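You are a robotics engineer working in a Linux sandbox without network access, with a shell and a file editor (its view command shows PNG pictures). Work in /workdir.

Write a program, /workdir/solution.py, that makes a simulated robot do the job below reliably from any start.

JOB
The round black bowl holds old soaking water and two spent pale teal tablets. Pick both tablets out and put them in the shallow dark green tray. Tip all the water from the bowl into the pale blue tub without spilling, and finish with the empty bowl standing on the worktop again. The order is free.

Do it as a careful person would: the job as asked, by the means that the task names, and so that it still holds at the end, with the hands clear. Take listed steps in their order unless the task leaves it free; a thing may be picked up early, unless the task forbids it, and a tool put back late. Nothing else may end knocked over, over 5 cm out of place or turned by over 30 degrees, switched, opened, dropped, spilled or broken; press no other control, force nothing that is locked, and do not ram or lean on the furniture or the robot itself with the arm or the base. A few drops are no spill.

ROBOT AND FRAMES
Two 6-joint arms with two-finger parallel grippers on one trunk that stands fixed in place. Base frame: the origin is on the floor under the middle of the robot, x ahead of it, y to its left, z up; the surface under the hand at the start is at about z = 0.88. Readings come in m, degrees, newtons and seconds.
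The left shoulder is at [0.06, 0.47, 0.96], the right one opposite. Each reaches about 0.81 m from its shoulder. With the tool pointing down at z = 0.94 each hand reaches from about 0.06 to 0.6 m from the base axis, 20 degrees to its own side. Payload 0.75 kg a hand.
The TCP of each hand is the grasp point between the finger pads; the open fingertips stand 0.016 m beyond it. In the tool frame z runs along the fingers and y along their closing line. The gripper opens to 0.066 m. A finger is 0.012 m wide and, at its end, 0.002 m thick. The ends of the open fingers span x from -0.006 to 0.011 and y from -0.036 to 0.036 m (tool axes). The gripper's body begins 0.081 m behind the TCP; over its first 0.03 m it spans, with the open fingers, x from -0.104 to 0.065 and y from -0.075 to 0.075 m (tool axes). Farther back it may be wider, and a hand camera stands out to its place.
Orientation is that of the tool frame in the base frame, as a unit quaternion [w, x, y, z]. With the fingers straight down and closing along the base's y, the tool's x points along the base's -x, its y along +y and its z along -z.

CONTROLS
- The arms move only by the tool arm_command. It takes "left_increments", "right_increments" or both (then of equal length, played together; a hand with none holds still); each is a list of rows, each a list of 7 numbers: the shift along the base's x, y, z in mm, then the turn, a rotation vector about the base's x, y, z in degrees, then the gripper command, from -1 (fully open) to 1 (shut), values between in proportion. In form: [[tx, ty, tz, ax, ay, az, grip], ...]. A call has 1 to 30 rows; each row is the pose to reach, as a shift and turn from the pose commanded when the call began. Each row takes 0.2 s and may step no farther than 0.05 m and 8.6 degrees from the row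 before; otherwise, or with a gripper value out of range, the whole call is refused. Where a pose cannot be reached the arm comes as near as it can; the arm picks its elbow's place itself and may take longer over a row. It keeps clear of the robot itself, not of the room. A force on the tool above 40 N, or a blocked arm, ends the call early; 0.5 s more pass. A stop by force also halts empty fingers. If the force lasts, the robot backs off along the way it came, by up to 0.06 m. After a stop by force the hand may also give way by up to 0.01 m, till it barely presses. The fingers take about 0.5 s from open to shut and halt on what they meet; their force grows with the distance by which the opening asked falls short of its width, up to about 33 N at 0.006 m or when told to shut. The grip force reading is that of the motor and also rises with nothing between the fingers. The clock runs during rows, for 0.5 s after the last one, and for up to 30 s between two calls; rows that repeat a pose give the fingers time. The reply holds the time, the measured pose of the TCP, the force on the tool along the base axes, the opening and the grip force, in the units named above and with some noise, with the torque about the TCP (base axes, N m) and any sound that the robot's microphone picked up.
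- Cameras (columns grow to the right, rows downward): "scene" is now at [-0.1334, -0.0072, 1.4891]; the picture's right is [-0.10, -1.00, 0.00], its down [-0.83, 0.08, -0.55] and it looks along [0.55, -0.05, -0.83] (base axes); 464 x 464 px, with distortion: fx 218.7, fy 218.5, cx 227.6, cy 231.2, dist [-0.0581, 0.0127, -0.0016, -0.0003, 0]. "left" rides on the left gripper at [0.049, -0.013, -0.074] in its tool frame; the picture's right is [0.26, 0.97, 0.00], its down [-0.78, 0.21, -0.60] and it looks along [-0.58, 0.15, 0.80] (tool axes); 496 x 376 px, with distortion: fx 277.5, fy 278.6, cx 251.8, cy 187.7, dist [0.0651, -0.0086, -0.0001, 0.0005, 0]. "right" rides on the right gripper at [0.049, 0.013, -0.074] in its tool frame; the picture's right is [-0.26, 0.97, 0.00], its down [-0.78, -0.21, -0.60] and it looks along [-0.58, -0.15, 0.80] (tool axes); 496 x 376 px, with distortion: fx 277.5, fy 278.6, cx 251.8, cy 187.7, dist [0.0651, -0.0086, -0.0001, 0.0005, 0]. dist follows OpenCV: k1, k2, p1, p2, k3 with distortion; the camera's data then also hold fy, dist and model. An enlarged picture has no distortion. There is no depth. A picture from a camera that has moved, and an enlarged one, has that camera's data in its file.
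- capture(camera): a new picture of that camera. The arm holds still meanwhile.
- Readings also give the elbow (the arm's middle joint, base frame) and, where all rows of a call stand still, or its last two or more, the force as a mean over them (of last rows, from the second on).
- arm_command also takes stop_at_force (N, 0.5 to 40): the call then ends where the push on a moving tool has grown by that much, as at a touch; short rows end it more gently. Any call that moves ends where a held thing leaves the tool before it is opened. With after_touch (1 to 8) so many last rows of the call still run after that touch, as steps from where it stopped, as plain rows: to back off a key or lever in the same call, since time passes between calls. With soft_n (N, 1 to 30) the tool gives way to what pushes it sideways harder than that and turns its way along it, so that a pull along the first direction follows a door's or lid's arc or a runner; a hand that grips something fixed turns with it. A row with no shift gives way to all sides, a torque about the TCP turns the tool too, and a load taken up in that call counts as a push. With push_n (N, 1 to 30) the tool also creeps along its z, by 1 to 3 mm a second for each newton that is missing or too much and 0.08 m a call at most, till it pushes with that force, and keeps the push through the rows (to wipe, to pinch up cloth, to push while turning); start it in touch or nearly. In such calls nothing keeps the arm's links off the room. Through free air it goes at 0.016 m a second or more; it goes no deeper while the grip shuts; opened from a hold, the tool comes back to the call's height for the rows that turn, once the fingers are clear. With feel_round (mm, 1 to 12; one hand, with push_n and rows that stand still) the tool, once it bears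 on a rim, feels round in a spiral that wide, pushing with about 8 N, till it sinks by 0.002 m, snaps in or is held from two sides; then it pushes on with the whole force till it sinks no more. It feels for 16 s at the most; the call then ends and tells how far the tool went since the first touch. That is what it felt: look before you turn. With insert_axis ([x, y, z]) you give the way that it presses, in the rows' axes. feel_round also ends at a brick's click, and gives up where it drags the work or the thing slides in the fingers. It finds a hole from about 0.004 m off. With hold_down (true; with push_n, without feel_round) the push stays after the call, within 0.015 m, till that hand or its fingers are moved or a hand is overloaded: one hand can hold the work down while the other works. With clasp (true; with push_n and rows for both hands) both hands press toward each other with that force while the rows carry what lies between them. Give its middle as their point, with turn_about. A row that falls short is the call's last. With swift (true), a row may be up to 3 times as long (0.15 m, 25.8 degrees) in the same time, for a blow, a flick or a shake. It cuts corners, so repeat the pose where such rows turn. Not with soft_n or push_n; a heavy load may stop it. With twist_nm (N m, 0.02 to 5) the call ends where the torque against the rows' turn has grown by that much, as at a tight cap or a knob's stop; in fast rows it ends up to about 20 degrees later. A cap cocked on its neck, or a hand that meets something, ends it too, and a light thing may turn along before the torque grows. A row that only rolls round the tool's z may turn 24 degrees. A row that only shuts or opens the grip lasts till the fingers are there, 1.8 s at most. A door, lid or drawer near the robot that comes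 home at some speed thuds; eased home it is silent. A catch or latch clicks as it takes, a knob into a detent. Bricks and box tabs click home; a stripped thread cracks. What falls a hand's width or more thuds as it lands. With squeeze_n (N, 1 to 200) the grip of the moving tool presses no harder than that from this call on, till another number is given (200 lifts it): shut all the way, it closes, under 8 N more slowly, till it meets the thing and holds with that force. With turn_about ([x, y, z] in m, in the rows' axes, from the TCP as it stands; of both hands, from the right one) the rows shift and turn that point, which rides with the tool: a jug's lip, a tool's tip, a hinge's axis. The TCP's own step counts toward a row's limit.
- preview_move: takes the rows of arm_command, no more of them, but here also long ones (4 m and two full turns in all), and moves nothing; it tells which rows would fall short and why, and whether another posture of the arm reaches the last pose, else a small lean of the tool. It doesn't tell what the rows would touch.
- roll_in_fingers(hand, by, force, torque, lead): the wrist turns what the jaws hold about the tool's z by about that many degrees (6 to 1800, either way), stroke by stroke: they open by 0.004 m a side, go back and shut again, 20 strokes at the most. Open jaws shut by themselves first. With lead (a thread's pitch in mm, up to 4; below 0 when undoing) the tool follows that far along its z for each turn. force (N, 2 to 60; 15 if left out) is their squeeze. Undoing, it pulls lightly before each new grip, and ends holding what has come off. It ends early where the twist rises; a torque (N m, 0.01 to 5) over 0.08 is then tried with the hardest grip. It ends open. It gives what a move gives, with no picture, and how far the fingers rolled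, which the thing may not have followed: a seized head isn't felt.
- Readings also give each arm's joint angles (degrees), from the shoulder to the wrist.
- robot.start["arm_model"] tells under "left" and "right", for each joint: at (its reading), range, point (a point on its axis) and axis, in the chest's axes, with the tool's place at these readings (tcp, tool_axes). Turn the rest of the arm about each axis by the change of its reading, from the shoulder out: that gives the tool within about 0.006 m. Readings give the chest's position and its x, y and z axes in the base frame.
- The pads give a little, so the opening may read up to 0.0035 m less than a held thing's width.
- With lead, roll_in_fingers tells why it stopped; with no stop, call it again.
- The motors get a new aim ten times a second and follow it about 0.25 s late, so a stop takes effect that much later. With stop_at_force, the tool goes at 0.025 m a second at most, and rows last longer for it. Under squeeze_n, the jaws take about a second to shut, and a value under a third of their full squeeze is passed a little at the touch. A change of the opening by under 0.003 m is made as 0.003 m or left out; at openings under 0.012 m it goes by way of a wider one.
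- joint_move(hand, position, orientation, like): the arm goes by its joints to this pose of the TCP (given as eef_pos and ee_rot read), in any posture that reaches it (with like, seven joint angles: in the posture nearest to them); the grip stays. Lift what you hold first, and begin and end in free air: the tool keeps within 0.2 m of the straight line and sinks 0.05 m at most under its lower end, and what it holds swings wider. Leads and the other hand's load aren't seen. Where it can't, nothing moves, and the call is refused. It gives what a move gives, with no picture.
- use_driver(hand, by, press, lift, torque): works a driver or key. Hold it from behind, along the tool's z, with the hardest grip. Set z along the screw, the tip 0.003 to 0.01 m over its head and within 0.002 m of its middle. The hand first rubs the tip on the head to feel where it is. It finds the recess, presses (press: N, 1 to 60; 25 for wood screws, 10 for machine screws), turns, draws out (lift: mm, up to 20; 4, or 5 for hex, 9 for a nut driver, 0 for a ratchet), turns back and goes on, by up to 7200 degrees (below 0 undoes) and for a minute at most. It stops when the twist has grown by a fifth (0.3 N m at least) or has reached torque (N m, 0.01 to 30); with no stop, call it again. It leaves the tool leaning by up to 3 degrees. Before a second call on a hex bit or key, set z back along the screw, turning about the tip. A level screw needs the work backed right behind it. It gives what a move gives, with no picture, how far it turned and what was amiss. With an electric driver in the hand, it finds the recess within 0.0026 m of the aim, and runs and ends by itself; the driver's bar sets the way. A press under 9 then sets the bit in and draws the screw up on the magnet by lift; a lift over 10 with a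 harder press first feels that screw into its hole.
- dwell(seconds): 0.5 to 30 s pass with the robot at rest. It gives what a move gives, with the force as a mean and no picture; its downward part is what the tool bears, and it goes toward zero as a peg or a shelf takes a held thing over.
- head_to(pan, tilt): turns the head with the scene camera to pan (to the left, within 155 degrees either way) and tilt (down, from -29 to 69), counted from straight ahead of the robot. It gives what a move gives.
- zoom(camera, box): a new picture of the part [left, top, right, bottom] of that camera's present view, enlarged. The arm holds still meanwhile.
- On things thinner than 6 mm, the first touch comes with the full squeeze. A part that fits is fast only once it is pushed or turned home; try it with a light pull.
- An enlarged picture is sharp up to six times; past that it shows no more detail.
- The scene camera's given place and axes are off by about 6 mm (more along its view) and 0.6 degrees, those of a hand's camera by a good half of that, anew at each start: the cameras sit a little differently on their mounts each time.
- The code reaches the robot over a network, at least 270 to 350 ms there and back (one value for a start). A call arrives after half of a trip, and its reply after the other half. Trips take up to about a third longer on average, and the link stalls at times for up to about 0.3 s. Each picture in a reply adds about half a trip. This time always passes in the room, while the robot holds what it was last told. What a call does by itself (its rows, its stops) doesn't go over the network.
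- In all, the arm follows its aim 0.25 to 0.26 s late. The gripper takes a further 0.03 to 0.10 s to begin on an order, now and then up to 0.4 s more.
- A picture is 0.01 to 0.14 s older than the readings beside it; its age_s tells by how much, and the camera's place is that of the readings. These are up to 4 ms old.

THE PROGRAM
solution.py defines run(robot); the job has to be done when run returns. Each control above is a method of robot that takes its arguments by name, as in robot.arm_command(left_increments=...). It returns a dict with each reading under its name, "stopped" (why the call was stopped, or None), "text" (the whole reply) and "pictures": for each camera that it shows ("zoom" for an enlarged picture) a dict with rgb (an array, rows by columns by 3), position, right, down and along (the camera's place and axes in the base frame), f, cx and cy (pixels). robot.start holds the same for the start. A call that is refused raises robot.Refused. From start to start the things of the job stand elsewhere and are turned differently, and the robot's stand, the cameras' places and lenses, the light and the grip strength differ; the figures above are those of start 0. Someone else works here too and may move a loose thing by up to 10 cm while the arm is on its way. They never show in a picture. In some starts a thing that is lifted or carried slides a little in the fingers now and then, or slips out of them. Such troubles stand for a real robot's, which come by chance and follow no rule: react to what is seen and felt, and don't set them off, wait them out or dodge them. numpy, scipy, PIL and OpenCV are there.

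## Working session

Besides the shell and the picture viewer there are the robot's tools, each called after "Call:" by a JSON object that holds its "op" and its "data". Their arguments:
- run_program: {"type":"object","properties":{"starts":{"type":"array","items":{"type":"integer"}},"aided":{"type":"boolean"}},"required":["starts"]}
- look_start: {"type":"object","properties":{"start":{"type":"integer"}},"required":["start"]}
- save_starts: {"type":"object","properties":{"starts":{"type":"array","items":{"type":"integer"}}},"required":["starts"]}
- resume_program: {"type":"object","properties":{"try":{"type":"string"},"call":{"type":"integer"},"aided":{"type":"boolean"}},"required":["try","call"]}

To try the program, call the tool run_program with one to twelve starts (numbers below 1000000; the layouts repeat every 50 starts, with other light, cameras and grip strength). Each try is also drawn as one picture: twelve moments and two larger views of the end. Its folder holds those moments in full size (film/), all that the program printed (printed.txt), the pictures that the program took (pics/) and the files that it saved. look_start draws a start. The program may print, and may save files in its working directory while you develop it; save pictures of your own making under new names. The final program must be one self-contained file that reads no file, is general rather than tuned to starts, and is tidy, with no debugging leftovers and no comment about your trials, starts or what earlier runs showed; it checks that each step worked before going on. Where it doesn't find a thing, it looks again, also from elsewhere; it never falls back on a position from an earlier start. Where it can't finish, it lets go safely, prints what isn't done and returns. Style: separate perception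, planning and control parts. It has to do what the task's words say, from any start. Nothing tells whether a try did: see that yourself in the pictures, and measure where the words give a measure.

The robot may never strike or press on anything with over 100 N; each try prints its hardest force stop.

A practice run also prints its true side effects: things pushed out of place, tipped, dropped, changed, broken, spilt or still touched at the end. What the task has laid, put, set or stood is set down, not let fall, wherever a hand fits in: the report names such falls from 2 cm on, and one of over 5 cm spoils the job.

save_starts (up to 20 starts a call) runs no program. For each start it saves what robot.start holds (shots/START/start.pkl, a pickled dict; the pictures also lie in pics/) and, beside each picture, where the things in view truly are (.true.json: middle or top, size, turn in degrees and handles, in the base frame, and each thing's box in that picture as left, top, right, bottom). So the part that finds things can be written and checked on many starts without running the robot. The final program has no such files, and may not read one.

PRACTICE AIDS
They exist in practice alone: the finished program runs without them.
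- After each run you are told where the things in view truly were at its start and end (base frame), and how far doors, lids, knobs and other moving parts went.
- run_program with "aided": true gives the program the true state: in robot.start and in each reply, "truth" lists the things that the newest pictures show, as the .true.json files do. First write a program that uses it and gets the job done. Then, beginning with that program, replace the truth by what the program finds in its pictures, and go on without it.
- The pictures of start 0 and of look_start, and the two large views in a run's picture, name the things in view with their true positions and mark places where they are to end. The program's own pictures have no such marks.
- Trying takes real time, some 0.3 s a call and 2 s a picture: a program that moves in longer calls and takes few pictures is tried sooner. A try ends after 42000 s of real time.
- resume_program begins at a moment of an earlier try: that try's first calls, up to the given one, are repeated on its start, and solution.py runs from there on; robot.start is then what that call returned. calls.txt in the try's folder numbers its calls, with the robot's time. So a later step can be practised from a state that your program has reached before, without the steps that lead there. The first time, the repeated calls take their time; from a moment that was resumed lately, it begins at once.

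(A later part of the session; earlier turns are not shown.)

```bash
cd /workdir/dev; cat p0_head.py p1_perception.py
```

```text
"""Move two tablets from a bowl of water to a tray, empty the bowl into a tub, and stand it back.

Perception: the scene camera maps the worktop. A hand camera matches the worktop's speckle against
that map, which tells where the hand truly is; things are found by fitting their outlines.
Planning: grasps and the pour are chosen among candidates by reach and clearance.
Control: moves are closed on the readings, and every step is checked before the next one.
"""
import copy
import functools
import itertools
from dataclasses import dataclass

import cv2
import numpy as np
from scipy import ndimage
from scipy.optimize import least_squares
from scipy.spatial.transform import Rotation

# Sizes are in metres and angles in degrees.
WORKTOP = 0.88
FLOOR = 0.005                       # thickness of a vessel's floor
BOWL_RADIUS, BOWL_FOOT_RADIUS, BOWL_HEIGHT, WALL = 0.0515, 0.0425, 0.061, 0.002
TABLET_RADIUS, TABLET_HEIGHT = 0.012, 0.007
BOX_SIZES = {"tray": (0.11, 0.12, 0.03), "tub": (0.14, 0.11, 0.035)}
FULL_GAP = 0.066
TIP = np.array([0.0036, 0.0, 0.016])   # middle of the fingertips in the tool frame
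AHEAD, LEFT, UP = np.eye(3)
HANDS, VESSELS = ("left", "right"), ("bowl", "tray", "tub")


class Trouble(Exception):
    """A step did not work."""


def unit(v):
    return v / np.maximum(np.linalg.norm(v, axis=-1, keepdims=True), 1e-9)


def heading(angle):
    angle = np.radians(angle)
    return np.stack([np.cos(angle), np.sin(angle), np.zeros_like(angle)], -1)


def bearing(v):
    return np.degrees(np.arctan2(v[..., 1], v[..., 0]))


def wrap(angle):
    return (angle + 180) % 360 - 180


def turn(axis, angle):
    """Rotation matrices about an axis; axis and angle may be arrays."""
    vectors = np.radians(angle)[..., None] * np.asarray(axis, float)
    return Rotation.from_rotvec(vectors.reshape(-1, 3)).as_matrix().reshape(*vectors.shape, 3)


def turn_between(start, end):
    """Rotation vector, in degrees, that takes one orientation to another."""
    return Rotation.from_matrix(end @ start.T).as_rotvec(degrees=True)


def combinations(*choices):
    """One flat array per list of choices, which together run through all combinations."""
    return [values.ravel() for values in np.meshgrid(*choices, indexing="ij")]


@dataclass
class Pose:
    """A position with axes, or a whole array of them."""
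    position: np.ndarray
    axes: np.ndarray

    def __matmul__(self, other):
        return Pose(self.position + (self.axes @ other.position[..., None])[..., 0], self.axes @ other.axes)

    def __getitem__(self, index):
        return Pose(self.position[index], self.axes[index])

    def apply(self, points):
        origin = self.position if self.position.ndim == 1 else self.position[..., None, :]
        return points @ np.swapaxes(self.axes, -1, -2) + origin

    def inverse(self):
        back = np.swapaxes(self.axes, -1, -2)
        return Pose(-(back @ self.position[..., None])[..., 0], back)

    def moved(self, shift=(0, 0, 0), rotation=(0, 0, 0)):
        return Pose(self.position + shift, turn(rotation, 1) @ self.axes)

    def backed(self, distance):
        return Pose(self.position - distance * self.axes[..., 2], self.axes)


def tip_pose(tip, axes):
    """Tool pose that has the fingertips at a point."""
    return Pose(tip - axes @ TIP, axes)


def read_pose(reply, hand):
    w, x, y, z = reply[hand + "_ee_rot"]
    return Pose(np.array(reply[hand + "_eef_pos"]), Rotation.from_quat([x, y, z, w]).as_matrix())


def finger_points(gap, side, lengths):
    """Corners of one wedge-shaped finger's cross-sections at these distances from its tip."""
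    return np.array([[x, side * (gap / 2 + depth), TIP[2] - s] for s in lengths
                     for x in (TIP[0] - 0.005 - 0.334 * s, TIP[0] + 0.005 + 0.211 * s)
                     for depth in (0.086 * s, 0.0017 + 0.402 * s)])


# ---------------------------------------------------------------------------------- perception

class Grid:
    """A raster over the work area: rows run along x and columns along y."""

    def __init__(self, step, low=(0.16, -0.5), high=(0.8, 0.5)):
        self.step, self.low = step, np.array(low)
        self.xy = np.stack(np.meshgrid(*[np.arange(a, b, step) for a, b in zip(low, high)], indexing="ij"), -1)

    def at(self, z):
        return np.dstack([self.xy, np.full(self.xy.shape[:2], z)])

    def cells(self, points):
        return np.rint((points[..., :2] - self.low) / self.step).astype(np.int32)

    def lookup(self, image, points):
        cells = self.cells(points)
        return image[np.clip(cells[..., 0], 0, image.shape[0] - 1), np.clip(cells[..., 1], 0, image.shape[1] - 1)]


FINE, COARSE = Grid(0.001), Grid(0.004)
MIDDLE = (np.abs(COARSE.xy - [0.42, 0]) < [0.12, 0.35]).all(-1)     # mostly bare worktop
WITHIN_REACH = (COARSE.xy[..., 0] < 0.73) & (np.abs(COARSE.xy[..., 1]) < 0.42)


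def above(value, low, high):
    return np.clip((value - low) / (high - low), 0, 1)


class View:
    """A picture together with the camera that took it."""

    def __init__(self, picture):
        self.rgb = picture["rgb"].astype(np.float32)
        u, _, vt = np.linalg.svd(np.array([picture["right"], picture["down"], picture["along"]]).T)
        self.pose = Pose(np.array(picture["position"], float), u @ vt)
        self.lens = np.array([[picture["f"], 0, picture["cx"]],
                              [0, picture.get("fy", picture["f"]), picture["cy"]], [0, 0, 1.0]])
        self.dist = np.array(picture.get("dist", np.zeros(5)), float)
        self.open = np.ones(self.rgb.shape[:2], bool)

    def seen_from(self, pose):
        view = copy.copy(self)
        view.pose = pose
        return view

    def blinded(self, bodies):
        """The view with what lies behind some convex bodies left out of account."""
        view = copy.copy(self)
        covered = np.any([silhouette(self, body) for body in bodies], 0)
        view.open = ~ndimage.binary_dilation(covered, iterations=4)
        return view

    def project(self, points):
        local = (points - self.pose.position) @ self.pose.axes
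        depth = np.maximum(local[..., 2], 1e-4)
        x, y = local[..., 0] / depth, local[..., 1] / depth
        r2 = np.minimum(x * x + y * y, 3.0)
        k1, k2, p1, p2, k3 = self.dist
        gain = 1 + r2 * (k1 + r2 * (k2 + r2 * k3))
        bent = np.stack([x * gain + 2 * p1 * x * y + p2 * (r2 + 2 * x * x),
                         y * gain + 2 * p2 * x * y + p1 * (r2 + 2 * y * y)], -1)
        pixels = bent * self.lens[[0, 1], [0, 1]] + self.lens[:2, 2]
        return np.where((r2 < 3.0)[..., None], pixels, -1e3)

    def rays(self, pixels):
        flat = cv2.undistortPoints(np.asarray(pixels, float).reshape(-1, 1, 2), self.lens, self.dist)[:, 0]
        return np.c_[flat, np.ones(len(flat))] @ self.pose.axes.T

    def on_level(self, pixels, z):
        rays = self.rays(pixels)
        return self.pose.position + rays * ((z - self.pose.position[2]) / rays[:, 2:])

    def from_above(self, image, points):
        """Resamples an image of this view on a raster of points; what is out of view is 0."""
        pixels = self.project(points).astype(np.float32)
        return cv2.remap(image, pixels[..., 0], pixels[..., 1], cv2.INTER_LINEAR)

    def balance(self, bare):
        """Derives colour measures that are relative to the bare worktop, given as a mask on COARSE."""
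        samples = self.from_above(self.rgb, COARSE.at(WORKTOP))[bare]
        samples = samples[samples.min(1) > 0]
        if len(samples) < 50:
            samples = self.rgb.reshape(-1, 3)
        level = samples.mean(1)
        grey = np.median(samples[level >= 0.5 * np.percentile(level, 90)], 0)
        smooth = cv2.GaussianBlur(self.rgb, (0, 0), 1.2)
        red, green, blue = np.moveaxis(np.log((smooth + 2) / (grey + 2)), -1, 0)
        self.light, self.greenness, self.blueness = (red + green + blue) / 3, green - red, blue - green
        self.glare = smooth.max(2) > 248
        self.brightness = (self.rgb / grey).mean(2)
        self.darkness = -3 * self.brightness
        return self

    def likeness(self, name):
        """How well each pixel's colour suits a vessel or the worktop, from 0 to 1."""
        light, green, blue = self.light, self.greenness, self.blueness
        if name == "bowl":
            return above(-light, 0.4, 0.7) * above(blue - green, -0.17, -0.09)
        if name == "tray":
            return above(green - blue, 0.08, 0.17) * above(green, 0.05, 0.11) * above(-light, -0.15, 0.05)
        if name == "tub":
            return np.maximum(above(green + blue, 0.06, 0.14) * above(blue, -0.02, 0.03), self.glare) * above(light, -0.3, -0.05)
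        tint = np.maximum(np.abs(green), np.maximum(np.abs(blue), np.abs(green + blue)))
        return ((tint < 0.08) & (light > -0.55) & (light < 0.45) & ~self.glare).astype(np.float32)


def ring(radius, z, count=48):
    angles = np.linspace(0, 2 * np.pi, count, endpoint=False)
    return np.c_[radius * np.cos(angles), radius * np.sin(angles), np.full(count, z)]


def rounded_box(length, width, z, corner=0.012):
    points = ring(corner, z, 24) @ turn(UP, 7.5).T
    points[:, :2] += np.sign(points[:, :2]) * [length / 2 - corner, width / 2 - corner]
    return points


SHAPES = {"bowl": np.r_[ring(BOWL_FOOT_RADIUS, 0), ring(BOWL_RADIUS, BOWL_HEIGHT)],
          "tablet": np.r_[ring(TABLET_RADIUS, TABLET_HEIGHT - 0.001, 24), ring(TABLET_RADIUS, TABLET_HEIGHT, 24)],
          **{name: np.r_[rounded_box(a - 0.005, b - 0.005, 0.005), rounded_box(a - 0.002, b - 0.002, h)]
             for name, (a, b, h) in BOX_SIZES.items()}}


@dataclass(eq=False)
class Thing:
    name: str
    foot: np.ndarray        # the middle of its underside
    yaw: float = 0.0
    support: float = 0.0    # the share of its outline that the picture bore out

    @property
    def pose(self):
        return Pose(self.foot, turn(UP, self.yaw))

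    @property
    def points(self):
        return self.pose.apply(SHAPES[self.name])

    @property
    def height(self):
        return SHAPES[self.name][:, 2].max()

    def distance(self, point):
        return np.linalg.norm(point[..., :2] - self.foot[:2], axis=-1)

    def outside_by(self, points):
        """Level distance of points from the rim: negative within it."""
        if self.name not in BOX_SIZES:
            return self.distance(points) - SHAPES[self.name][:, 0].max()
        beyond = np.abs(self.pose.inverse().apply(points)[..., :2]) - np.array(BOX_SIZES[self.name][:2]) / 2 + 0.012
        return np.linalg.norm(np.maximum(beyond, 0), axis=-1) + np.minimum(beyond.max(-1), 0) - 0.012


def outline_weights(pixels, spacing):
    """Evenly spaced samples of a convex outline, as blends of its corners, and their outward normals."""
    hull = cv2.convexHull(pixels.astype(np.float32), returnPoints=False)[:, 0]
    edges = pixels[np.roll(hull, -1)] - pixels[hull]
    lengths = np.maximum(np.linalg.norm(edges, axis=1), 1e-6)
    starts = np.cumsum(lengths) - lengths
    along = np.arange(0, lengths.sum(), max(spacing, lengths.sum() / 300))
    edge = np.searchsorted(starts, along, side="right") - 1
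    share = (along - starts[edge]) / lengths[edge]
    weights = np.zeros((len(along), len(pixels)))
    weights[np.arange(len(along)), hull[edge]] = 1 - share
    weights[np.arange(len(along)), np.roll(hull, -1)[edge]] += share
    normals = unit(edges[edge] @ np.array([[0.0, -1.0], [1.0, 0.0]]))
    outward = np.sign(((weights @ pixels - pixels.mean(0)) * normals).sum(1, keepdims=True))
    return weights, normals * outward


def fit_outlines(view, image, bodies, start, reaches, prior):
    """Fits convex bodies to the places where an image falls off from their inside to their outside.

    bodies(values) gives a list of point sets; prior is how far each value may be expected to stray.
    Returns the values and the share of the outline in sight that lies on such an edge.
    """
    values, support, image = np.array(start, float), 0.0, np.where(view.open, image, np.nan)
    for reach in reaches:
        samples = [outline_weights(view.project(body), 2.0) for body in bodies(values)]
        normals = np.vstack([normal for _, normal in samples])

        def outline(v):
            return view.project(np.vstack([w @ body for (w, _), body in zip(samples, bodies(v))]))

        steps = np.arange(-reach - 3, reach + 3.1, 0.5)
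        lines = outline(values)[:, None] + normals[:, None] * steps[:, None]
        profile = ndimage.map_coordinates(image, [lines[..., 1], lines[..., 0]], order=1, cval=np.nan)
        fall = np.nan_to_num(-ndimage.gaussian_filter1d(profile, 2.0, axis=1, order=1))[:, 5:-5]
        rows, peak = np.arange(len(fall)), fall[:, 1:-1].argmax(1) + 1
        before, best, after = fall[rows, peak - 1], fall[rows, peak], fall[rows, peak + 1]
        found = (best > 0.0375) & (best >= np.maximum(before, after))
        if found.sum() < 8:
            return values, 0.0
        offset = steps[peak + 5] + 0.25 * (before - after) / np.minimum(before - 2 * best + after, -1e-9)
        edges = outline(values) + normals * np.where(found, offset, 0)[:, None]

        def misfit(v):
            return np.r_[((outline(v) - edges) * normals).sum(1)[found], (v - start) / prior]

        values = least_squares(misfit, values, loss="cauchy", f_scale=max(0.7, reach / 6), x_scale=prior).x
        in_sight = np.isfinite(profile).all(1).sum()
        support = (np.abs(misfit(values)[:found.sum()]) < 0.7 * reach).sum() / max(in_sight, found.sum(), 0.6 * len(found))
    return values, support


def fit_thing(view, image, guess, slack):
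    """Refines where a thing stands that is light in an image, given a guess that is good to about slack.

    Tray and tub show by their colour, whose edges are blurred, so their size is left a little free.
    """
    def bodies(values):
        x, y, yaw, size = values
        return [Thing(guess.name, np.array([x, y, guess.foot[2]]), yaw).pose.apply(SHAPES[guess.name] * [size, size, 1])]

    pixels_per_metre = view.lens[0, 0] / np.linalg.norm(guess.foot - view.pose.position)
    reaches = np.clip(pixels_per_metre * np.array([slack, slack / 2, 0.0025]), 3, 30)
    prior = np.array([0.02, 0.02, 20.0, 0.01] if guess.name in BOX_SIZES else [0.02, 0.02, 0.01, 1e-5])
    (x, y, yaw, size), support = fit_outlines(view, image, bodies, [*guess.foot[:2], guess.yaw, 1.0], reaches, prior)
    return Thing(guess.name, np.array([x, y, guess.foot[2]]), yaw, support * (abs(size - 1) < 0.1))


def silhouette(view, points):
    mask = np.zeros(view.rgb.shape[:2], np.uint8)
    cv2.fillConvexPoly(mask, cv2.convexHull(np.rint(view.project(points)).astype(np.int32)), 1)
    return mask > 0


def disc(radius, step):
    size = 2 * int(radius / step) + 1
    return cv2.getStructuringElement(cv2.MORPH_ELLIPSE, (size, size)).astype(np.float32)


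def blobs(view, image, grid, z, radius, allowed, count):
    """The places, best first, where a round patch at height z stands out in an image."""
    top = view.from_above(image * view.open, grid.at(z))
    inner, middle, outer = [disc(radius * scale, grid.step) for scale in (0.9, 1.35, 1.8)]
    sums = [cv2.filter2D(top, -1, kernel, borderType=cv2.BORDER_CONSTANT) for kernel in (inner, middle, outer)]
    score = (sums[0] / inner.sum() - 0.8 * (sums[2] - sums[1]) / (outer.sum() - middle.sum())) * allowed
    places = []
    while len(places) < count and score.max() > 0.25:
        places.append(grid.xy[np.unravel_index(score.argmax(), score.shape)])
        score[np.linalg.norm(grid.xy - places[-1], axis=-1) < 1.5 * radius] = 0
    return places


def find_vessel(view, name, near=None):
    """The bowl, tray or tub in a view, optionally not far from where it was; None if it doesn't show."""
    likeness = view.likeness(name)
    edges = view.darkness if name == "bowl" else likeness
    allowed = WITHIN_REACH if near is None else near.distance(COARSE.xy) < 0.15

    def filling(thing):
        mask = silhouette(view, thing.points) & view.open
        return likeness[mask].mean() if mask.any() else 0.0

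    found = [] if near is None else [fit_thing(view, edges, near, 0.008)]
    middle = WORKTOP + SHAPES[name][:, 2].max() * 0.55
    shifts = np.stack(combinations(*[np.arange(-0.024, 0.025, 0.008)] * 2, [0]), -1)
    yaws = [0] if name == "bowl" else range(0, 180, 10)
    for place in blobs(view, likeness, COARSE, middle, 0.05 if name == "bowl" else 0.06, allowed, 3):
        guess = max((Thing(name, np.array([*place, WORKTOP]), yaw) for yaw in yaws), key=filling)
        guess = max((Thing(name, guess.foot + shift, guess.yaw) for shift in shifts), key=filling)
        if filling(guess) > 0.4:
            guess = fit_thing(view, edges, guess, 0.015)
            found += [fit_thing(view, edges, Thing(name, guess.foot, guess.yaw + yaw), 0.008) for yaw in (0, 90)[:len(yaws)]]
    found = [thing for thing in found if thing.support > 0.45 and filling(thing) > 0.5]
    return max(found, key=lambda thing: thing.support * filling(thing), default=None)


def has_left(view, vessel):
    """Whether bare worktop shows where a vessel is thought to stand."""
    inside = ndimage.binary_erosion(silhouette(view, vessel.points), iterations=2)
    bare = ndimage.binary_opening((view.likeness("worktop") > view.likeness(vessel.name)) & inside & view.open)
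    return bare.sum() > 0.015 * inside.sum()


def find_tablets(view, region, z):
    """The tablets that lie at height z in a region, a mask on COARSE: discs greener or lighter than it."""
    ground = region & (view.from_above(view.open.astype(np.float32), COARSE.at(z)) > 0.99)
    if not ground.any():
        return []
    level = np.exp(view.light)
    mint = view.greenness * level / (level + 0.25)
    usual_level, usual_mint = [np.median(view.from_above(image, COARSE.at(z))[ground]) for image in (level, mint)]
    image = np.maximum(above(mint - usual_mint, 0.02, 0.1), above(level - usual_level, 0.1, 0.6))
    grid = Grid(0.0015, COARSE.xy[ground].min(0) - 0.025, COARSE.xy[ground].max(0) + 0.025)
    tablets = []
    for place in blobs(view, image, grid, z + TABLET_HEIGHT, TABLET_RADIUS, COARSE.lookup(region, grid.xy), 4):
        tablet = fit_thing(view, image, Thing("tablet", np.array([*place, z])), 0.005)
        if tablet.support > 0.45 and all(tablet.distance(other.foot) > TABLET_RADIUS for other in tablets):
            tablets.append(tablet)
    return tablets[:2]


def floor_brightness(view, bowl):
    """How light the part of the bowl's floor is that shows past its rim."""
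    floor = bowl.pose.apply(ring(BOWL_FOOT_RADIUS - 0.008, FLOOR))
    opening = bowl.pose.apply(ring(BOWL_RADIUS - 0.008, BOWL_HEIGHT))
    shows = silhouette(view, floor) & silhouette(view, opening) & view.open
    return np.median(view.brightness[shows]) if shows.any() else np.nan


def speckle(view):
    """The worktop's grain as seen from above on FINE, and the mask of where it shows."""
    points = FINE.at(WORKTOP)
    level = np.log(view.from_above(view.brightness, points) + 0.04)
    grain = cv2.GaussianBlur(level, (0, 0), 1.0) - cv2.GaussianBlur(level, (0, 0), 3.5)
    plain = (view.from_above(view.likeness("worktop"), points) > 0.5) & (np.abs(grain) < 0.14)
    plain = cv2.erode(cv2.medianBlur(plain.astype(np.uint8), 3), np.ones((7, 7), np.uint8)) > 0
    return np.clip(grain, -0.06, 0.06) * plain, plain


class WorktopMap:
    """What the scene camera tells of the worktop: its grain, and where it is bare."""

    def __init__(self, views):
        self.eye = views[0].pose.position
        self.grain = np.zeros(FINE.xy.shape[:2], np.float32)
        plain = np.zeros(self.grain.shape, bool)
        for view in views:
            grain, shows = speckle(view)
            self.grain[shows & ~plain] = grain[shows & ~plain]
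            plain |= shows
        energy = cv2.cornerMinEigenVal(cv2.GaussianBlur(self.grain, (0, 0), 1.0), 15)
        speckled = plain & (energy > 0.3 * np.median(energy[plain & COARSE.lookup(MIDDLE, FINE.xy)]))
        patches, _ = ndimage.label(ndimage.binary_opening(FINE.lookup(speckled, COARSE.xy), np.ones((3, 3))))
        self.bare = patches == 1 + np.bincount(patches.ravel(), minlength=2)[1:].argmax()

    def covered(self, points):
        """The spots of the worktop that points hide from the scene camera."""
        sight = points - self.eye
        return self.eye + sight * (WORKTOP - self.eye[2]) / sight[..., 2:]

    def free(self, vessels):
        """Where on COARSE nothing but the vessels stands on the worktop."""
        hidden = np.zeros(self.bare.shape, np.uint8)
        for vessel in vessels:
            cv2.fillConvexPoly(hidden, cv2.convexHull(COARSE.cells(self.covered(vessel.points))[:, ::-1].copy()), 1)
        free = self.bare | ndimage.binary_dilation(hidden, iterations=3)
        return ~ndimage.binary_opening(np.pad(~free, 2, constant_values=True), np.ones((4, 4)))[2:-2, 2:-2]

    def clutter_heights(self, free):
        """The most that whatever stands beyond the free worktop can rise above it, on COARSE."""
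        clutter = ~free & (COARSE.xy[..., 0] > np.percentile(COARSE.xy[free][:, 0], 15))
        heights, standing = np.zeros(free.shape), clutter.copy()
        for height in np.arange(0, 0.1, 0.005):
            standing &= COARSE.lookup(clutter, self.covered(COARSE.at(WORKTOP + height)))
            heights += 0.005 * standing
        return ndimage.maximum_filter(heights, 5)

    def matches(self, view, reach, half=14):
        """Pixels of a view and the points of the map whose grain they show."""
        grain, plain = speckle(view)
        cover = cv2.blur(plain.astype(np.float32), (2 * half + 1,) * 2, borderType=cv2.BORDER_CONSTANT)
        cells = np.argwhere(cover[half:-half:10, half:-half:10] > 0.75) * 10 + half
        cells = cells[np.argsort(np.linalg.norm(FINE.xy[tuple(cells.T)] - view.pose.position[:2], axis=1))[:600]]
        padded, span = np.pad(self.grain, reach + half), 2 * (reach + half) + 1
        pairs = []
        for i, j in cells[::max(1, len(cells) // 200)]:
            patch = grain[i - half:i + half + 1, j - half:j + half + 1]
            score = cv2.matchTemplate(padded[i:i + span, j:j + span], patch, cv2.TM_CCORR_NORMED)
            a, b = np.unravel_index(score.argmax(), score.shape)
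            if score[a, b] > 0.4 and 0 < min(a, b) and max(a, b) < 2 * reach:
                finer = [0.5 * (low - high) / min(low - 2 * peak + high, -1e-9)
                         for low, peak, high in (score[a - 1:a + 2, b], score[a, b - 1:b + 2])]
                pairs.append([*FINE.xy[i, j], *(FINE.xy[i, j] + (np.array([a, b]) + finer - reach) * FINE.step)])
        pairs = np.reshape(pairs, (-1, 2, 2))
        return pairs[:, 0], pairs[:, 1]

    def locate(self, view):
        """The view with its camera's true pose, or None if too little of the worktop shows."""
        for reach in (45, 10, 4):
            seen, mapped = self.matches(view.balance(self.bare), reach)
            if len(seen) < 12:
                return None
            if reach > 10:
                _, agree = cv2.estimateAffine2D(seen * 1000, mapped * 1000, ransacReprojThreshold=2.5)
                seen, mapped = seen[agree[:, 0] > 0], mapped[agree[:, 0] > 0]
                if len(seen) < 8:
                    return None
            pixels = view.project(np.c_[seen, np.full(len(seen), WORKTOP)])

            def corrected(change):
                return view.seen_from(view.pose.moved(change[:3] / 1000, change[3:]))

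            def misfit(change):
                miss = (corrected(change).on_level(pixels, WORKTOP)[:, :2] - mapped) * 1000
                return np.r_[miss.ravel(), change * [0.02, 0.02, 0.02, 0.05, 0.05, 0.05]]

            fit = least_squares(misfit, np.zeros(6), loss="cauchy", f_scale=1.0 if reach > 10 else 0.4)
            view = corrected(fit.x)
        close = np.linalg.norm(fit.fun[:-6].reshape(-1, 2), axis=1) < 0.8
        spread = np.sqrt(np.linalg.eigvalsh(np.cov(mapped[close].T))) if close.sum() >= 25 else [0.0]
        return view.balance(self.bare) if min(spread) > 0.015 else None


def calibrate_mount(view, nominal, gap):
    """The hand camera's pose in the tool frame, from the outline of the fingers, and the support for it."""
    def fingers(change):
        correction = nominal @ nominal.moved(change[:3], change[3:]).inverse()
        return [correction.apply(finger_points(gap, side, (0, 0.035))) for side in (-1, 1)]

    prior = np.array([0.004, 0.004, 0.004, 0.1, 0.1, 0.1])
    change, support = fit_outlines(view.seen_from(nominal), view.darkness, fingers, np.zeros(6), (30, 14, 6, 3), prior)
    return nominal.moved(change[:3], change[3:]), support


def range_error(view, bowl):
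    """The shift of a camera, in its own axes, that gives the bowl its known size."""
    def body(values):
        return [SHAPES["bowl"] * values[2] + [*values[:2], WORKTOP]]

    (x, y, scale), support = fit_outlines(view, view.darkness, body, [*bowl.foot[:2], 1.0], (8, 4, 3),
                                          np.array([0.02, 0.02, 0.1]))
    if support < 0.6 or abs(scale - 1) > 0.06:
        return np.zeros(3)
    return (view.pose.position - [x, y, WORKTOP]) @ view.pose.axes * (1 / scale - 1)
```

```bash
cd /workdir/dev; cat p2_planning.py
```

```text
# ------------------------------------------------------------------------------------ planning

SHOULDERS = {"left": np.array([0.06, 0.47, 0.96]), "right": np.array([0.06, -0.47, 0.96])}
UPPER_ARM, FOREARM, HAND_LENGTH, STRETCH = 0.306, 0.3, 0.2, 0.598
DOWN = np.diag([-1.0, 1.0, -1.0])
TABLET_GAP, RIM_GAP = 0.032, 0.026      # how wide the fingers open for a grasp
PINCH_DEPTH = 0.024                     # how far the fingertips reach below the bowl's rim
RIM_LEVEL = WORKTOP + BOWL_HEIGHT
CARRY_LEVEL = WORKTOP + 0.06            # the underside of a carried bowl passes over tray and tub
TAPER = np.degrees(np.arctan2(BOWL_RADIUS - BOWL_FOOT_RADIUS, BOWL_HEIGHT))
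TILTS = np.arange(0.0, 103.0, 3.0)
READY = 10                              # index of a tilt at which no water runs yet
FLOWING = (TILTS > 55) & (TILTS < 90)
LIP = np.array([BOWL_RADIUS, 0, BOWL_HEIGHT])
BOWL_SKIN = np.linspace(*np.split(SHAPES["bowl"], 2), 5).reshape(-1, 3)
HAND_BODY = np.vstack([np.stack(combinations(*block), -1) for block in (
    ((-0.03, 0.03), (-0.08, -0.04, 0, 0.04, 0.08), (-0.081, -0.115)),       # rail
    ((0.067,), (-0.026, 0, 0.026), (-0.079, -0.105)),                       # camera
    ((-0.11, -0.07), (-0.03, 0.03), (-0.1, -0.17)),                         # bracket
    ((-0.04, 0.04), (-0.04, 0.04), (-0.15, -0.2, -0.24)))])                 # wrist


def tool_axes(yaw, lean=0.0, bank=0.0):
    """Fingers that close across the heading yaw, tipped from straight down towards it by lean."""
    return turn(UP, yaw) @ turn(LEFT, -np.asarray(lean)) @ turn(AHEAD, bank) @ DOWN


def lean_of(pose):
    return np.degrees(np.arcsin(-pose.axes[2, 0]))


def both_fingers(gap, spacing):
    return np.vstack([finger_points(gap, side, np.arange(0, 0.08, spacing)) for side in (-1, 1)])


def swing(start, end):
    """Rotation vector, in degrees, of the shortest turn from one direction to another."""
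    return unit(np.cross(start, end)) * np.degrees(np.arccos(np.clip(start @ end, -1, 1)))


class Reach:
    """What an arm can reach. Its true pose is the reading, moved by shift and turned by twist."""

    def __init__(self, hand):
        self.shoulder, self.shift, self.twist = SHOULDERS[hand], np.zeros(3), np.eye(3)

    def span(self, poses):
        return poses.position - self.shift - HAND_LENGTH * poses.axes[..., 2] @ self.twist - self.shoulder

    def elbow(self, span):
        """The elbow's place, counted from the shoulder, with the wrist at span."""
        length = np.linalg.norm(span, axis=-1, keepdims=True)
        along = (length ** 2 + UPPER_ARM ** 2 - FOREARM ** 2) / (2 * length)
        upward = np.cross(unit(span), unit(np.cross(UP, span)))
        return unit(span) * along + upward * np.sqrt(np.maximum(UPPER_ARM ** 2 - along ** 2, 0))

    def forearm(self, poses):
        """Points along the middle of the forearm."""
        span = self.span(poses)
        return self.shoulder + self.shift + np.linspace(self.elbow(span), span, 8, axis=-2)

    def margin(self, poses):
        """How far, roughly in metres, the arm stays from its limits and from a straight wrist."""
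        def angle(sine, cosine):
            return np.degrees(np.arctan2(sine.sum(-1), cosine.sum(-1)))

        x, y, z = np.moveaxis(self.twist.T @ poses.axes, -1, 0)
        span = self.span(poses)
        length, side, elbow = np.linalg.norm(span, axis=-1), unit(np.cross(UP, span)), self.elbow(span)
        forearm = unit(span - elbow)
        hinge = unit(np.cross(forearm, z))
        bend = angle(np.cross(forearm, z) * hinge, forearm * z)
        swivel, roll = angle(z * side, z * np.cross(side, forearm)), angle(-x * hinge, y * hinge)
        degrees = np.min([bend - 20, 122 - bend, 150 - np.abs(swivel), 168 - np.abs(roll)], 0)
        return np.min([STRETCH - length, length - 0.2, elbow[..., 2] - 0.06, 0.002 * degrees], 0)

    def pulled_in(self, poses, stretch=STRETCH + 0.002):
        """Poses, drawn level towards the shoulder where they would stretch the arm too far."""
        span = self.span(poses)
        level = span * [1, 1, 0]
        excess = np.linalg.norm(level, axis=-1) - np.sqrt(stretch ** 2 - span[..., 2] ** 2)
        return poses.moved(-unit(level) * np.maximum(excess, 0)[..., None])

    def glide(self, start, end, step, step_angle):
        """Poses from start to end in even steps. The yaw goes the way round that the wrist allows."""
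        def values(pose):
            outward = bearing(pose.position - self.shoulder)
            yaw = bearing(turn(swing(pose.axes[:, 2], -UP), 1) @ -pose.axes[:, 0])
            return np.r_[pose.position, outward + wrap(yaw - outward), turn_between(DOWN, turn(UP, -yaw) @ pose.axes)]

        first, last = values(start), values(end)
        if np.linalg.norm(turn_between(start.axes, end.axes)) < 20:
            last[3] = first[3] + wrap(last[3] - first[3])
        change = last - first
        count = max(np.linalg.norm(change[:3]) / step, (abs(change[3]) + np.linalg.norm(change[4:])) / step_angle, 1)
        blend = np.linspace(first, last, int(np.ceil(count)) + 1)[1:]
        return Pose(blend[:, :3], turn(UP, blend[:, 3]) @ turn(blend[:, 4:], 1) @ DOWN)


class Scene:
    """Where the things stand, and the room that they leave for a hand."""

    def __init__(self, vessels, worktop):
        self.vessels, self.worktop, self.tablets = vessels, worktop, []
        self.free = worktop.free(vessels.values())
        self.clutter = worktop.clutter_heights(self.free)

    def holder(self, thing):
        """The name of the vessel that a thing lies in, if any."""
        return next((name for name, vessel in self.vessels.items() if vessel.outside_by(thing.foot) < 0), None)

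    def tablets_in(self, name):
        return [tablet for tablet in self.tablets if self.holder(tablet) == name]

    def note_tablets(self, name, found):
        """Takes over the tablets found in a vessel; those known there that were not seen keep their places."""
        unseen = self.tablets_in(name)
        for tablet in found[:len(unseen)]:
            unseen.remove(min(unseen, key=lambda known: known.distance(tablet.foot)))
        self.tablets = [tablet for tablet in self.tablets if self.holder(tablet) != name] + found + unseen

    def update(self, vessel):
        """Notes a vessel's new place, to which its tablets go along; tells how far it has moved."""
        shift = vessel.foot - self.vessels[vessel.name].foot
        for tablet in self.tablets_in(vessel.name):
            tablet.foot = tablet.foot + shift
        self.vessels[vessel.name] = vessel
        return np.linalg.norm(shift)

    def clearance(self, points, within=None, ignoring=()):
        """The least gap between each set of points and the things, from inside the vessel named within."""
        height, clutter = points[..., 2] - WORKTOP, COARSE.lookup(self.clutter, points)
        gaps = np.where(clutter > 0, height - clutter, 1.0)
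        for name, vessel in self.vessels.items():
            if name not in ignoring:
                above, beside = height - vessel.height, vessel.outside_by(points)
                if name == within:
                    beside = -beside - 2 * WALL + np.minimum(above, 0) * np.tan(np.radians(TAPER))
                gaps = np.minimum(gaps, np.maximum(beside, above))
        return gaps.min(-1)

    def body_clearance(self, poses, ignoring=()):
        points = poses.apply(HAND_BODY)
        return np.minimum(self.clearance(points, ignoring=ignoring), points[..., 2].min(-1) - WORKTOP)

    def tablet_clearance(self, points, but=None):
        gaps = [np.maximum(tablet.outside_by(points), points[..., 2] - tablet.foot[2] - TABLET_HEIGHT).min(-1)
                for tablet in self.tablets if tablet is not but]
        return np.min([np.ones(points.shape[:-2])] + gaps, 0)

    def hidden_share(self, name, points):
        """How much of a vessel's rim each set of points, taken as balls, hides from the scene camera."""
        rim = self.worktop.covered(self.vessels[name].points[-24::2])
        gaps = np.linalg.norm(self.worktop.covered(points)[..., None, :] - rim, axis=-1)
        return (gaps.min(-2) < 0.04).mean(-1)

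    def free_spots(self, radius, ignoring=()):
        """Spots of the worktop that are bare for a radius around."""
        spots = COARSE.at(WORKTOP)[ndimage.distance_transform_edt(self.free) * COARSE.step > radius + 0.012]
        things = [vessel for name, vessel in self.vessels.items() if name not in ignoring] + self.tablets
        return spots[np.all([thing.outside_by(spots) > radius for thing in things], 0)]


@dataclass
class Choice:
    """The best of some candidate poses, if there is any."""
    pose: Pose = None
    score: float = -np.inf

    @classmethod
    def among(cls, poses, scores, allowed):
        if not np.any(allowed):
            return cls()
        index = np.argmax(np.where(allowed, scores, -np.inf))
        return cls(poses[index], scores[index])


def tips_at(poses, level):
    """The poses straight along the fingers at which their tips are at a level."""
    return poses.backed(((level - (poses.position + poses.axes @ TIP)[..., 2]) / -poses.axes[..., 2, 2])[..., None])


def plan_look(reach, mount, target, distance, near=None):
    """A pose from which the hand camera looks down at a target, optionally with axes near given ones."""
    yaw, lean = combinations(np.arange(-160, 161, 10), np.arange(-20, 56, 5))
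    axes = tool_axes(bearing(target - reach.shoulder) + yaw, lean)
    sight = unit(TIP + [0, 0, 0.045] - mount.position)
    poses = Pose(target - axes @ (mount.position + distance * sight), axes)
    lowest = poses.apply(both_fingers(FULL_GAP, 0.07))[..., 2].min(-1)
    poses = poses.moved(np.maximum(RIM_LEVEL + 0.035 - lowest, 0)[..., None] * UP)
    cost = np.abs(lean + 10) + 0.1 * np.abs(yaw)
    if near is not None:
        cost = Rotation.from_matrix(axes @ near.T).magnitude() + np.radians(1.2 * np.maximum(lean, 0))
    return Choice.among(poses, -cost, reach.margin(poses) > 0.005)


def plan_pick(scene, reach, tablet, near=None):
    """A grasp of a tablet whose fingers fit past the walls around it, optionally with axes near given ones."""
    if near is None:
        axes = tool_axes(*combinations(np.arange(0, 360, 10), np.arange(-28, 41, 4), np.arange(-8, 9, 4)))
    else:
        axes = turn(np.stack(combinations(*[np.arange(-6, 7, 2)] * 2, np.arange(-12, 13, 4)), -1), 1) @ near
    grasps = tip_pose(tablet.foot + 0.002 * (UP + axes[..., 2]), axes)
    margin = np.minimum(reach.margin(grasps), reach.margin(tips_at(grasps, RIM_LEVEL + 0.012)))
    grasps, margin = grasps[margin > 0], margin[margin > 0]
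    points = grasps.apply(both_fingers(TABLET_GAP, 0.005))
    room = np.min([scene.clearance(points, scene.holder(tablet)), scene.tablet_clearance(points, but=tablet),
                   scene.body_clearance(grasps) - 0.01], 0)
    bank, slant, facing_robot = np.abs(grasps.axes[:, 2, 1]), 1 + grasps.axes[:, 2, 2], grasps.axes[:, 0, 0]
    scores = (np.minimum(room, 0.008) + 0.08 * np.minimum(margin, 0.03)
              - 0.02 * bank - 0.01 * slant - 0.001 * np.maximum(facing_robot, 0))
    return Choice.among(grasps, scores, room > (-0.001 if near is None else -0.003))


def plan_place(scene, reach, spots, grasp, near=None):
    """Where, among spots in order of preference, and how the tablet taken with a grasp is set down."""
    yaws, leans = np.arange(0, 360, 15), np.arange(-15, 51, 5)
    if near is not None:
        yaws, leans = bearing(-near.axes[:, 0]) + np.arange(-15, 16, 5), lean_of(near) + np.arange(-6, 7, 3)
    index, yaw, lean = combinations(np.arange(len(spots)), yaws, leans)
    poses = tip_pose(spots[index], tool_axes(yaw, lean))
    margin = np.minimum(reach.margin(poses), reach.margin(poses.moved(0.05 * UP)))
    poses, index, lean, margin = (values[margin > 0] for values in (poses, index, lean, margin))
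    points = poses.apply(np.r_[both_fingers(TABLET_GAP + 0.004, 0.01), ring(TABLET_RADIUS, TIP[2], 8)])
    holder = scene.holder(Thing("tablet", spots[0]))
    room = np.min([scene.clearance(points, holder), scene.tablet_clearance(points) + 0.006,
                   scene.body_clearance(poses)], 0)
    tipping = np.abs(lean - lean_of(grasp))
    scores = np.minimum(room, 0.018) + 0.2 * np.minimum(margin, 0.025) - 0.00006 * tipping - 0.002 * index / len(spots)
    return Choice.among(poses, scores, room > -0.03)


def tray_spots(scene):
    """Spots on the tray's floor that are clear of the tablets there, from the middle outward."""
    offsets = np.stack(combinations(*[np.arange(-0.028, 0.029, 0.007)] * 2, [FLOOR]), -1)
    spots = scene.vessels["tray"].pose.apply(offsets[np.argsort(np.linalg.norm(offsets, axis=1))])
    gaps = np.min([np.ones(len(spots))] + [tablet.distance(spots) for tablet in scene.tablets_in("tray")], 0)
    return spots[gaps >= min(0.034, gaps.max())]


def pinch(side, lean):
    """The tool's pose, in the bowl's frame, for a pinch of the rim at bearing 0.

    side is 1 or -1 for the two ways round; lean tips the fingers along the rim.
    """
    axes = turn(LEFT, TAPER) @ tool_axes(-90.0 * side, lean)
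    radius = BOWL_RADIUS - 1.5 * WALL - 0.5 * PINCH_DEPTH * np.tan(np.radians(TAPER))
    middle = np.array([radius, 0, BOWL_HEIGHT - 0.5 * PINCH_DEPTH])
    return tip_pose(middle + axes[:, 2] * 0.5 * PINCH_DEPTH / -axes[2, 2], axes)


def plan_standing(scene, reach, hold, spots, cost, bearings=np.arange(0, 360, 10)):
    """The pose of the bowl, standing on one of some spots, in which a hand with a hold has most room."""
    index, angle = combinations(np.arange(len(spots)), bearings)
    bowls = Pose(spots[index], turn(UP, angle))
    tools = bowls @ hold
    margin = np.minimum(reach.margin(tools), reach.margin(tools.moved((PINCH_DEPTH + 0.012) * UP)))
    room = np.minimum(scene.body_clearance(tools, ["bowl"]),
                      scene.clearance(tools.apply(both_fingers(RIM_GAP, 0.02)), ignoring=["bowl"]) + 0.01)
    return Choice.among(bowls, np.minimum(room, 0.025) + np.minimum(margin, 0.025) - cost[index],
                        (room > 0.014) & (margin > 0))


@functools.cache
def tipping_paths():
    """For each way to pour, the bowl's poses in the tub's frame as it tips with its lip as low as fits."""
    tub, towards = Thing("tub", np.zeros(3)), np.arange(0, 360, 15)[:, None, None]
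    axes = turn(UP, towards) @ turn(LEFT, TILTS)
    spouts = np.arange(0, 0.041, 0.004)[:, None, None] * heading(towards)
    positions = spouts - axes @ LIP
    points = Pose(positions, axes).apply(BOWL_SKIN)
    dip = np.clip(2 * (-tub.outside_by(points) - 0.012), 0, tub.height - FLOOR) * (TILTS > TILTS[READY])[:, None]
    heights = (tub.height + 0.012 + 0.012 * (TILTS <= TILTS[READY])[:, None] - dip - points[..., 2]).max(-1)
    heights = np.maximum(heights, tub.height - 0.01)
    cost = heights[..., FLOWING].mean(-1) + (tub.outside_by(spouts[:, :, 0]) > -0.042)
    best = np.arange(len(cost)), cost.argmin(1)
    return Pose(positions[best] + heights[best][..., None] * UP, axes[:, 0])


def plan_pour(scene, reach, hold):
    """The bowl's poses as it tips over the tub, with its lip low and the tub in the scene camera's sight."""
    paths = scene.vessels["tub"].pose @ tipping_paths()
    index, lip = combinations(np.arange(len(paths.position)), np.arange(75, 286, 15))
    bowls = Pose(paths.position[index], paths.axes[index] @ turn(UP, -lip[:, None]))
    stretch = np.interp(TILTS, TILTS[[0, READY - 1, READY]], [0.52, 0.575, 1.0])
    bowls = reach.pulled_in(bowls @ hold, stretch) @ hold.inverse()
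    within_reach = reach.margin(bowls @ hold).min(-1) > 0
    bowls, lips = bowls[within_reach], paths.apply(LIP[None])[index[within_reach], :, 0]
    hand = (bowls @ hold).apply(np.r_[HAND_BODY, both_fingers(0, 0.035)])
    room = np.min([scene.clearance(hand, ignoring=["bowl"]), hand[..., 2].min(-1) - WORKTOP - 0.005,
                   scene.clearance(bowls.apply(SHAPES["bowl"][::4]), ignoring=["bowl", "tub"]) + 0.015], 0)
    extra = np.maximum(0.024 - room, 0)
    bowls = bowls.moved(extra[..., None] * UP)
    margin = reach.margin(bowls @ hold).min(-1)
    fall = (lips[..., 2] + extra)[:, FLOWING].mean(-1) - WORKTOP - FLOOR
    ready = bowls[:, READY]
    hidden = scene.hidden_share("tub", np.hstack([ready.apply(0.6 * SHAPES["bowl"][::8]), (ready @ hold).apply(HAND_BODY),
                                                  reach.forearm(ready @ hold)]))
    scores = np.minimum(margin, 0.03) - 3 * fall - 0.3 * extra.max(-1) - 0.06 * hidden ** 2
    return Choice.among(bowls, scores, (margin > 0) & (fall < 0.05))


def righting_poses(bowl):
    """The poses by which a bowl comes upright about the lowest point of its rim, at carrying height."""
    rim = ring(BOWL_RADIUS, BOWL_HEIGHT)
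    lip = rim[bowl.apply(rim)[:, 2].argmin()]
    axes = turn(swing(bowl.axes[:, 2], UP), np.linspace(0, 1, 8)) @ bowl.axes
    poses = Pose(bowl.apply(lip) - axes @ lip, axes)
    return poses.moved(np.maximum(CARRY_LEVEL - poses.apply(SHAPES["bowl"])[..., 2].min(-1), 0)[:, None] * UP)
```

```bash
cd /workdir/dev; sed -n 1,290p p3_control.py
```

```text
# ------------------------------------------------------------------------------------- control

HEAD_POSES = ((0, 47), (12, 42), (-12, 52))
PINCHES = [(side, lean) for side in (1, -1) for lean in range(-30, 31, 10)]
TABLET_SQUEEZE, FULL_SQUEEZE = 12, 200
MOST_SETBACKS = 3


class Arm:
    """One arm, driven in true poses: the error of its readings is known from its camera's last look."""

    def __init__(self, robot, hand):
        self.robot, self.hand, self.reach = robot, hand, Reach(hand)
        self.take(robot.start)
        self.grip, self.parked = -1.0, False
        self.nominal = self.reading.inverse() @ View(robot.start["pictures"][hand]).pose
        self.mount, self.mount_support = self.nominal, 0.0

    def take(self, reply):
        self.reading, self.gap = read_pose(reply, self.hand), reply[self.hand + "_finger_gap"]
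        self.upward_force = reply[self.hand + "_force"][2]

    @property
    def pose(self):
        return Pose(self.reading.position + self.reach.shift, self.reach.twist @ self.reading.axes)

    @property
    def tip(self):
        return self.pose.apply(TIP)

    @property
    def parts(self):
        forearm = self.reach.forearm(self.pose)[[0, -1], None] + np.stack(combinations(*[(-0.03, 0.03)] * 3), -1)
        return [self.pose.apply(HAND_BODY), self.pose.apply(both_fingers(self.gap, 0.07)), forearm.reshape(-1, 3)]

    def send(self, poses, **options):
        """Plays one row for each pose, counted from where the hand is."""
        here = self.pose
        rows = [[*(pose.position - here.position) * 1000, *turn_between(here.axes, pose.axes) @ self.reach.twist,
                 self.grip] for pose in poses]
        reply = self.robot.arm_command(**{self.hand + "_increments": rows}, **options)
        self.take(reply)
        self.parked = False
        if reply["stopped"]:
            raise Trouble(f"the {self.hand} arm was stopped: {reply['stopped']}")

    def follow(self, waypoints, step=0.025, step_angle=5.0):
        """Moves through waypoints in rows of at most step and step_angle."""
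        pending = [pose for start, end in zip([self.pose, *waypoints], waypoints)
                   for pose in self.reach.pulled_in(self.reach.glide(start, end, step, step_angle))]
        while pending:
            pending[:1] = self.reach.glide(self.pose, pending[0], 1.3 * step, 1.3 * step_angle)
            self.send(pending[:29] + pending[:29][-1:])
            del pending[:29]

    def go(self, goal, tolerance=0.006, **pace):
        """Moves to a goal, and corrects for the give of the joints."""
        goal = self.reach.pulled_in(goal)
        for _ in range(4):
            self.follow([goal], **pace)
            if np.linalg.norm(goal.position - self.pose.position) < tolerance:
                break

    def rise(self, level, way=UP):
        """Draws back along a way until the fingertips are at a level."""
        if self.tip[2] < level - 0.006:
            self.go(self.pose.moved(way / way[2] * (level - self.tip[2])), step=0.012)

    def travel(self, goal, **pace):
        """Goes to a goal with the fingertips above all vessels."""
        level = RIM_LEVEL + 0.035
        self.rise(level)
        self.follow([goal.moved(max(level - goal.apply(TIP)[2], 0) * UP)], **pace)

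    def lower(self, goal, way=UP, beyond=0.0):
        """Steps down the line through a goal till it is beyond it or bears on something; tells the height left."""
        friction = None
        height = self.pose.position[2] - goal.position[2]
        for _ in range(int(height / 0.005) + 14):
            if height < 0.001 - beyond:
                break
            step = float(np.clip(0.4 * height, 0.003, 0.008))
            self.follow([goal.moved(way / way[2] * (height - step))])
            before, height = height, self.pose.position[2] - goal.position[2]
            if before - height > 0.35 * step:
                friction = max(friction or 5.0, self.upward_force)
            elif self.upward_force > (friction + 2.5 if friction else 15.0):
                break
        return height

    def set_gap(self, gap, **options):
        self.grip = 1 - 2 * gap / FULL_GAP
        self.send([self.pose] * 4, **options)

    def look(self, worktop):
        """A view from the hand camera. Where it shows enough of the worktop, it corrects the hand's pose."""
        view = View(self.robot.capture(camera=self.hand)["pictures"][self.hand])
        self.reading = view.pose @ self.nominal.inverse()
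        view = view.seen_from(self.pose @ self.mount)
        located = worktop.locate(view)
        if located is not None:
            view = located
            if self.gap > FULL_GAP - 0.001:
                mount, support = calibrate_mount(view, self.nominal, self.gap)
                if support > max(self.mount_support + 0.02, 0.4):
                    self.mount, self.mount_support = mount, support
            pose = view.pose @ self.mount.inverse()
            self.reach.shift, self.reach.twist = pose.position - self.reading.position, pose.axes @ self.reading.axes.T
        in_the_way = [finger_points(self.gap, side, (0, 0.06)) for side in (-1, 1)]
        if self.grip == 1:
            in_the_way.append(SHAPES["tablet"] * [1.4, 1.4, 1] + TIP - TABLET_HEIGHT * UP)
        return view.balance(worktop.bare).blinded([self.pose.apply(body) for body in in_the_way])

    def park(self):
        if not self.parked:
            self.rise(RIM_LEVEL + 0.035)
            self.grip = -1.0
            self.follow([Pose(np.array([0.3, self.reach.shoulder[1], 1.16]), DOWN)], 0.035, 6.0)
            self.parked = True


class Head:
    """The scene camera."""

    def __init__(self, robot):
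        self.robot, self.offset, self.bare, self.wide = robot, np.zeros(3), MIDDLE, None

    def corrected(self, picture):
        view = View(picture)
        return view.seen_from(view.pose.moved(view.pose.axes @ self.offset)).balance(self.bare)

    def overview(self, pan, tilt):
        self.robot.head_to(pan=pan, tilt=tilt)
        self.wide = self.corrected(self.robot.capture(camera="scene")["pictures"]["scene"])
        return self.wide

    def close_up(self, point, spread):
        """An enlarged picture around a point; spread is half its width over its distance."""
        half = spread * self.wide.lens[0, 0]
        middle = np.clip(self.wide.project(point), half, np.array(self.wide.rgb.shape[1::-1]) - half)
        box = [int(value) for value in (*middle - half, *middle + half)]
        return self.corrected(self.robot.zoom(camera="scene", box=box)["pictures"]["zoom"])

    def work_area(self):
        return self.close_up(np.array([0.45, 0.02, WORKTOP]), 0.45)


class Job:
    """The steps of the job. After a setback it puts down what it holds, looks afresh and goes on."""

    def __init__(self, robot):
        self.robot, self.head = robot, Head(robot)
        self.arms = [Arm(robot, hand) for hand in HANDS]
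        self.worktop = self.scene = None
        self.tiles = []
        self.carrier = self.hold = None     # the arm that carries something; its pose on the bowl if it is that
        self.poured = False
        self.setbacks = 0
        self.left_to_do = ["putting both tablets in the tray", "emptying the bowl into the tub and standing it back"]

    def do(self):
        while self.left_to_do and self.setbacks < MOST_SETBACKS:
            try:
                self.let_go()
                self.survey()
                self.move_tablets()
                self.empty_bowl()
                self.check_result()
            except (Trouble, self.robot.Refused) as trouble:
                print("Setback:", trouble)
                self.setbacks += 1
        try:
            self.let_go()
        except (Trouble, self.robot.Refused) as trouble:
            print("Could not clear the hands:", trouble)
        print("Not done: " + "; ".join(self.left_to_do) if self.left_to_do else "Done.")

    # Looking

    def survey(self):
        """Finds the vessels and maps the worktop, with the hands parked."""
        vessels = dict.fromkeys(VESSELS)
        for pan, tilt in np.roll(HEAD_POSES, -(self.setbacks // 3), 0).tolist():
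            wide = self.head.overview(pan, tilt)
            bowl = find_vessel(wide, "bowl")
            if bowl is not None:
                self.head.offset = self.head.offset + range_error(self.head.close_up(bowl.foot + 0.03 * UP, 0.15), bowl)
                view = self.head.work_area()
                vessels = {name: find_vessel(view, name) or find_vessel(wide, name) for name in VESSELS}
                if all(vessels.values()):
                    break
        else:
            raise Trouble("could not find the " + " or the ".join(name for name in VESSELS if not vessels[name]))
        self.tiles = [self.head.close_up(np.array([0.45, y, WORKTOP]), 0.27) for y in (0, 0.3, -0.3)]
        self.worktop = WorktopMap(self.tiles)
        self.head.bare = self.worktop.bare
        self.scene = Scene(vessels, self.worktop)

    def use(self, arm):
        """Readies an arm: the other one is parked, and its camera has seen its fingers over bare worktop."""
        for other in self.arms:
            if other is not arm:
                other.park()
        spots = self.scene.free_spots(0.04)
        for x, share in ((0.38, 0.55), (0.42, 0.3), (0.36, 0.75)):
            if not arm.mount_support:
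                self.aim(arm, min(spots, key=lambda spot: np.linalg.norm(spot[:2] - [x, share * arm.reach.shoulder[1]])))
                arm.look(self.worktop)
        if not arm.mount_support:
            raise Trouble(f"the {arm.hand} camera does not make out the worktop")
        return arm

    @property
    def distance(self):
        """From how far a hand camera looks; it varies after setbacks."""
        return (0.2, 0.24, 0.18)[self.setbacks % 3]

    def aim(self, arm, target, near=None, **pace):
        """Points a hand's camera at a target."""
        pose = plan_look(arm.reach, arm.mount, target, self.distance, near).pose
        if pose is None:
            raise Trouble(f"the {arm.hand} camera cannot be brought near enough")
        arm.travel(pose, **pace)

    def observe(self, arm, name):
        """Looks with a hand at a vessel and the tablets in it; gives the view and how far the vessel has moved."""
        view = arm.look(self.worktop)
        vessel = name and find_vessel(view, name, self.scene.vessels[name])
        moved = self.scene.update(vessel) if vessel else 0.0
        if not self.look_for_tablets(view, name) and not vessel:
            raise Trouble(f"the {name or 'tablet'} is not where it was")
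        return view, moved

    def look_for_tablets(self, view, name):
        """Notes the tablets that a view shows in a vessel or, with no name, on the bare worktop."""
        if name is None:
            found = find_tablets(view, ndimage.binary_fill_holes(self.scene.free), WORKTOP)
        else:
            found = find_tablets(view, self.scene.vessels[name].outside_by(COARSE.at(WORKTOP)) < -0.01, WORKTOP + FLOOR)
        found = [tablet for tablet in found if self.scene.holder(tablet) == name]
        self.scene.note_tablets(name, found)
        return found

    def inspect(self, name):
        """A view into a vessel from above, by the hand that can take it best."""
        def target():
            return self.scene.vessels[name].foot + 0.5 * self.scene.vessels[name].height * UP

        def fitness(arm):
            return (plan_look(arm.reach, arm.mount, target(), self.distance).score
                    - 20 * np.linalg.norm(target() - arm.reach.shoulder) - 10 * arm.parked)

        arm = self.use(max(self.arms, key=fitness))
        arm.grip = -1.0
        for _ in range(3):
            self.aim(arm, target())
            view, moved = self.observe(arm, name)
            if moved < 0.03:
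                break
        return view

    def anything_moved(self):
        """Follows the vessels with the scene camera, past the arms and what they carry."""
        parts = [part for arm in self.arms for part in arm.parts]
        if self.hold is not None:
            parts.append(self.carried_bowl.apply(SHAPES["bowl"]))
        view, moved = self.head.work_area().blinded(parts), False
        for name, known in list(self.scene.vessels.items()):
            if (name != "bowl" or self.hold is None) and has_left(view, known):
                vessel = find_vessel(view, name, known)
                if vessel is None:
                    raise Trouble(f"the {name} is not where it was")
                moved |= self.scene.update(vessel) > 0.008
        return moved

    # The tablets

    def find_all_tablets(self):
        searches = [lambda: self.look_for_tablets(self.head.close_up(self.scene.vessels["tray"].foot, 0.15), "tray"),
                    lambda: self.inspect("bowl"),
                    *[lambda tile=tile: self.look_for_tablets(tile, None) for tile in self.tiles],
                    lambda: self.inspect("tray"), lambda: self.inspect("tub")]
        for search in searches:
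            if len(self.scene.tablets) < 2:
                search()
        if len(self.scene.tablets) < 2:
            print("Only", len(self.scene.tablets), "of the two tablets can be seen.")
```

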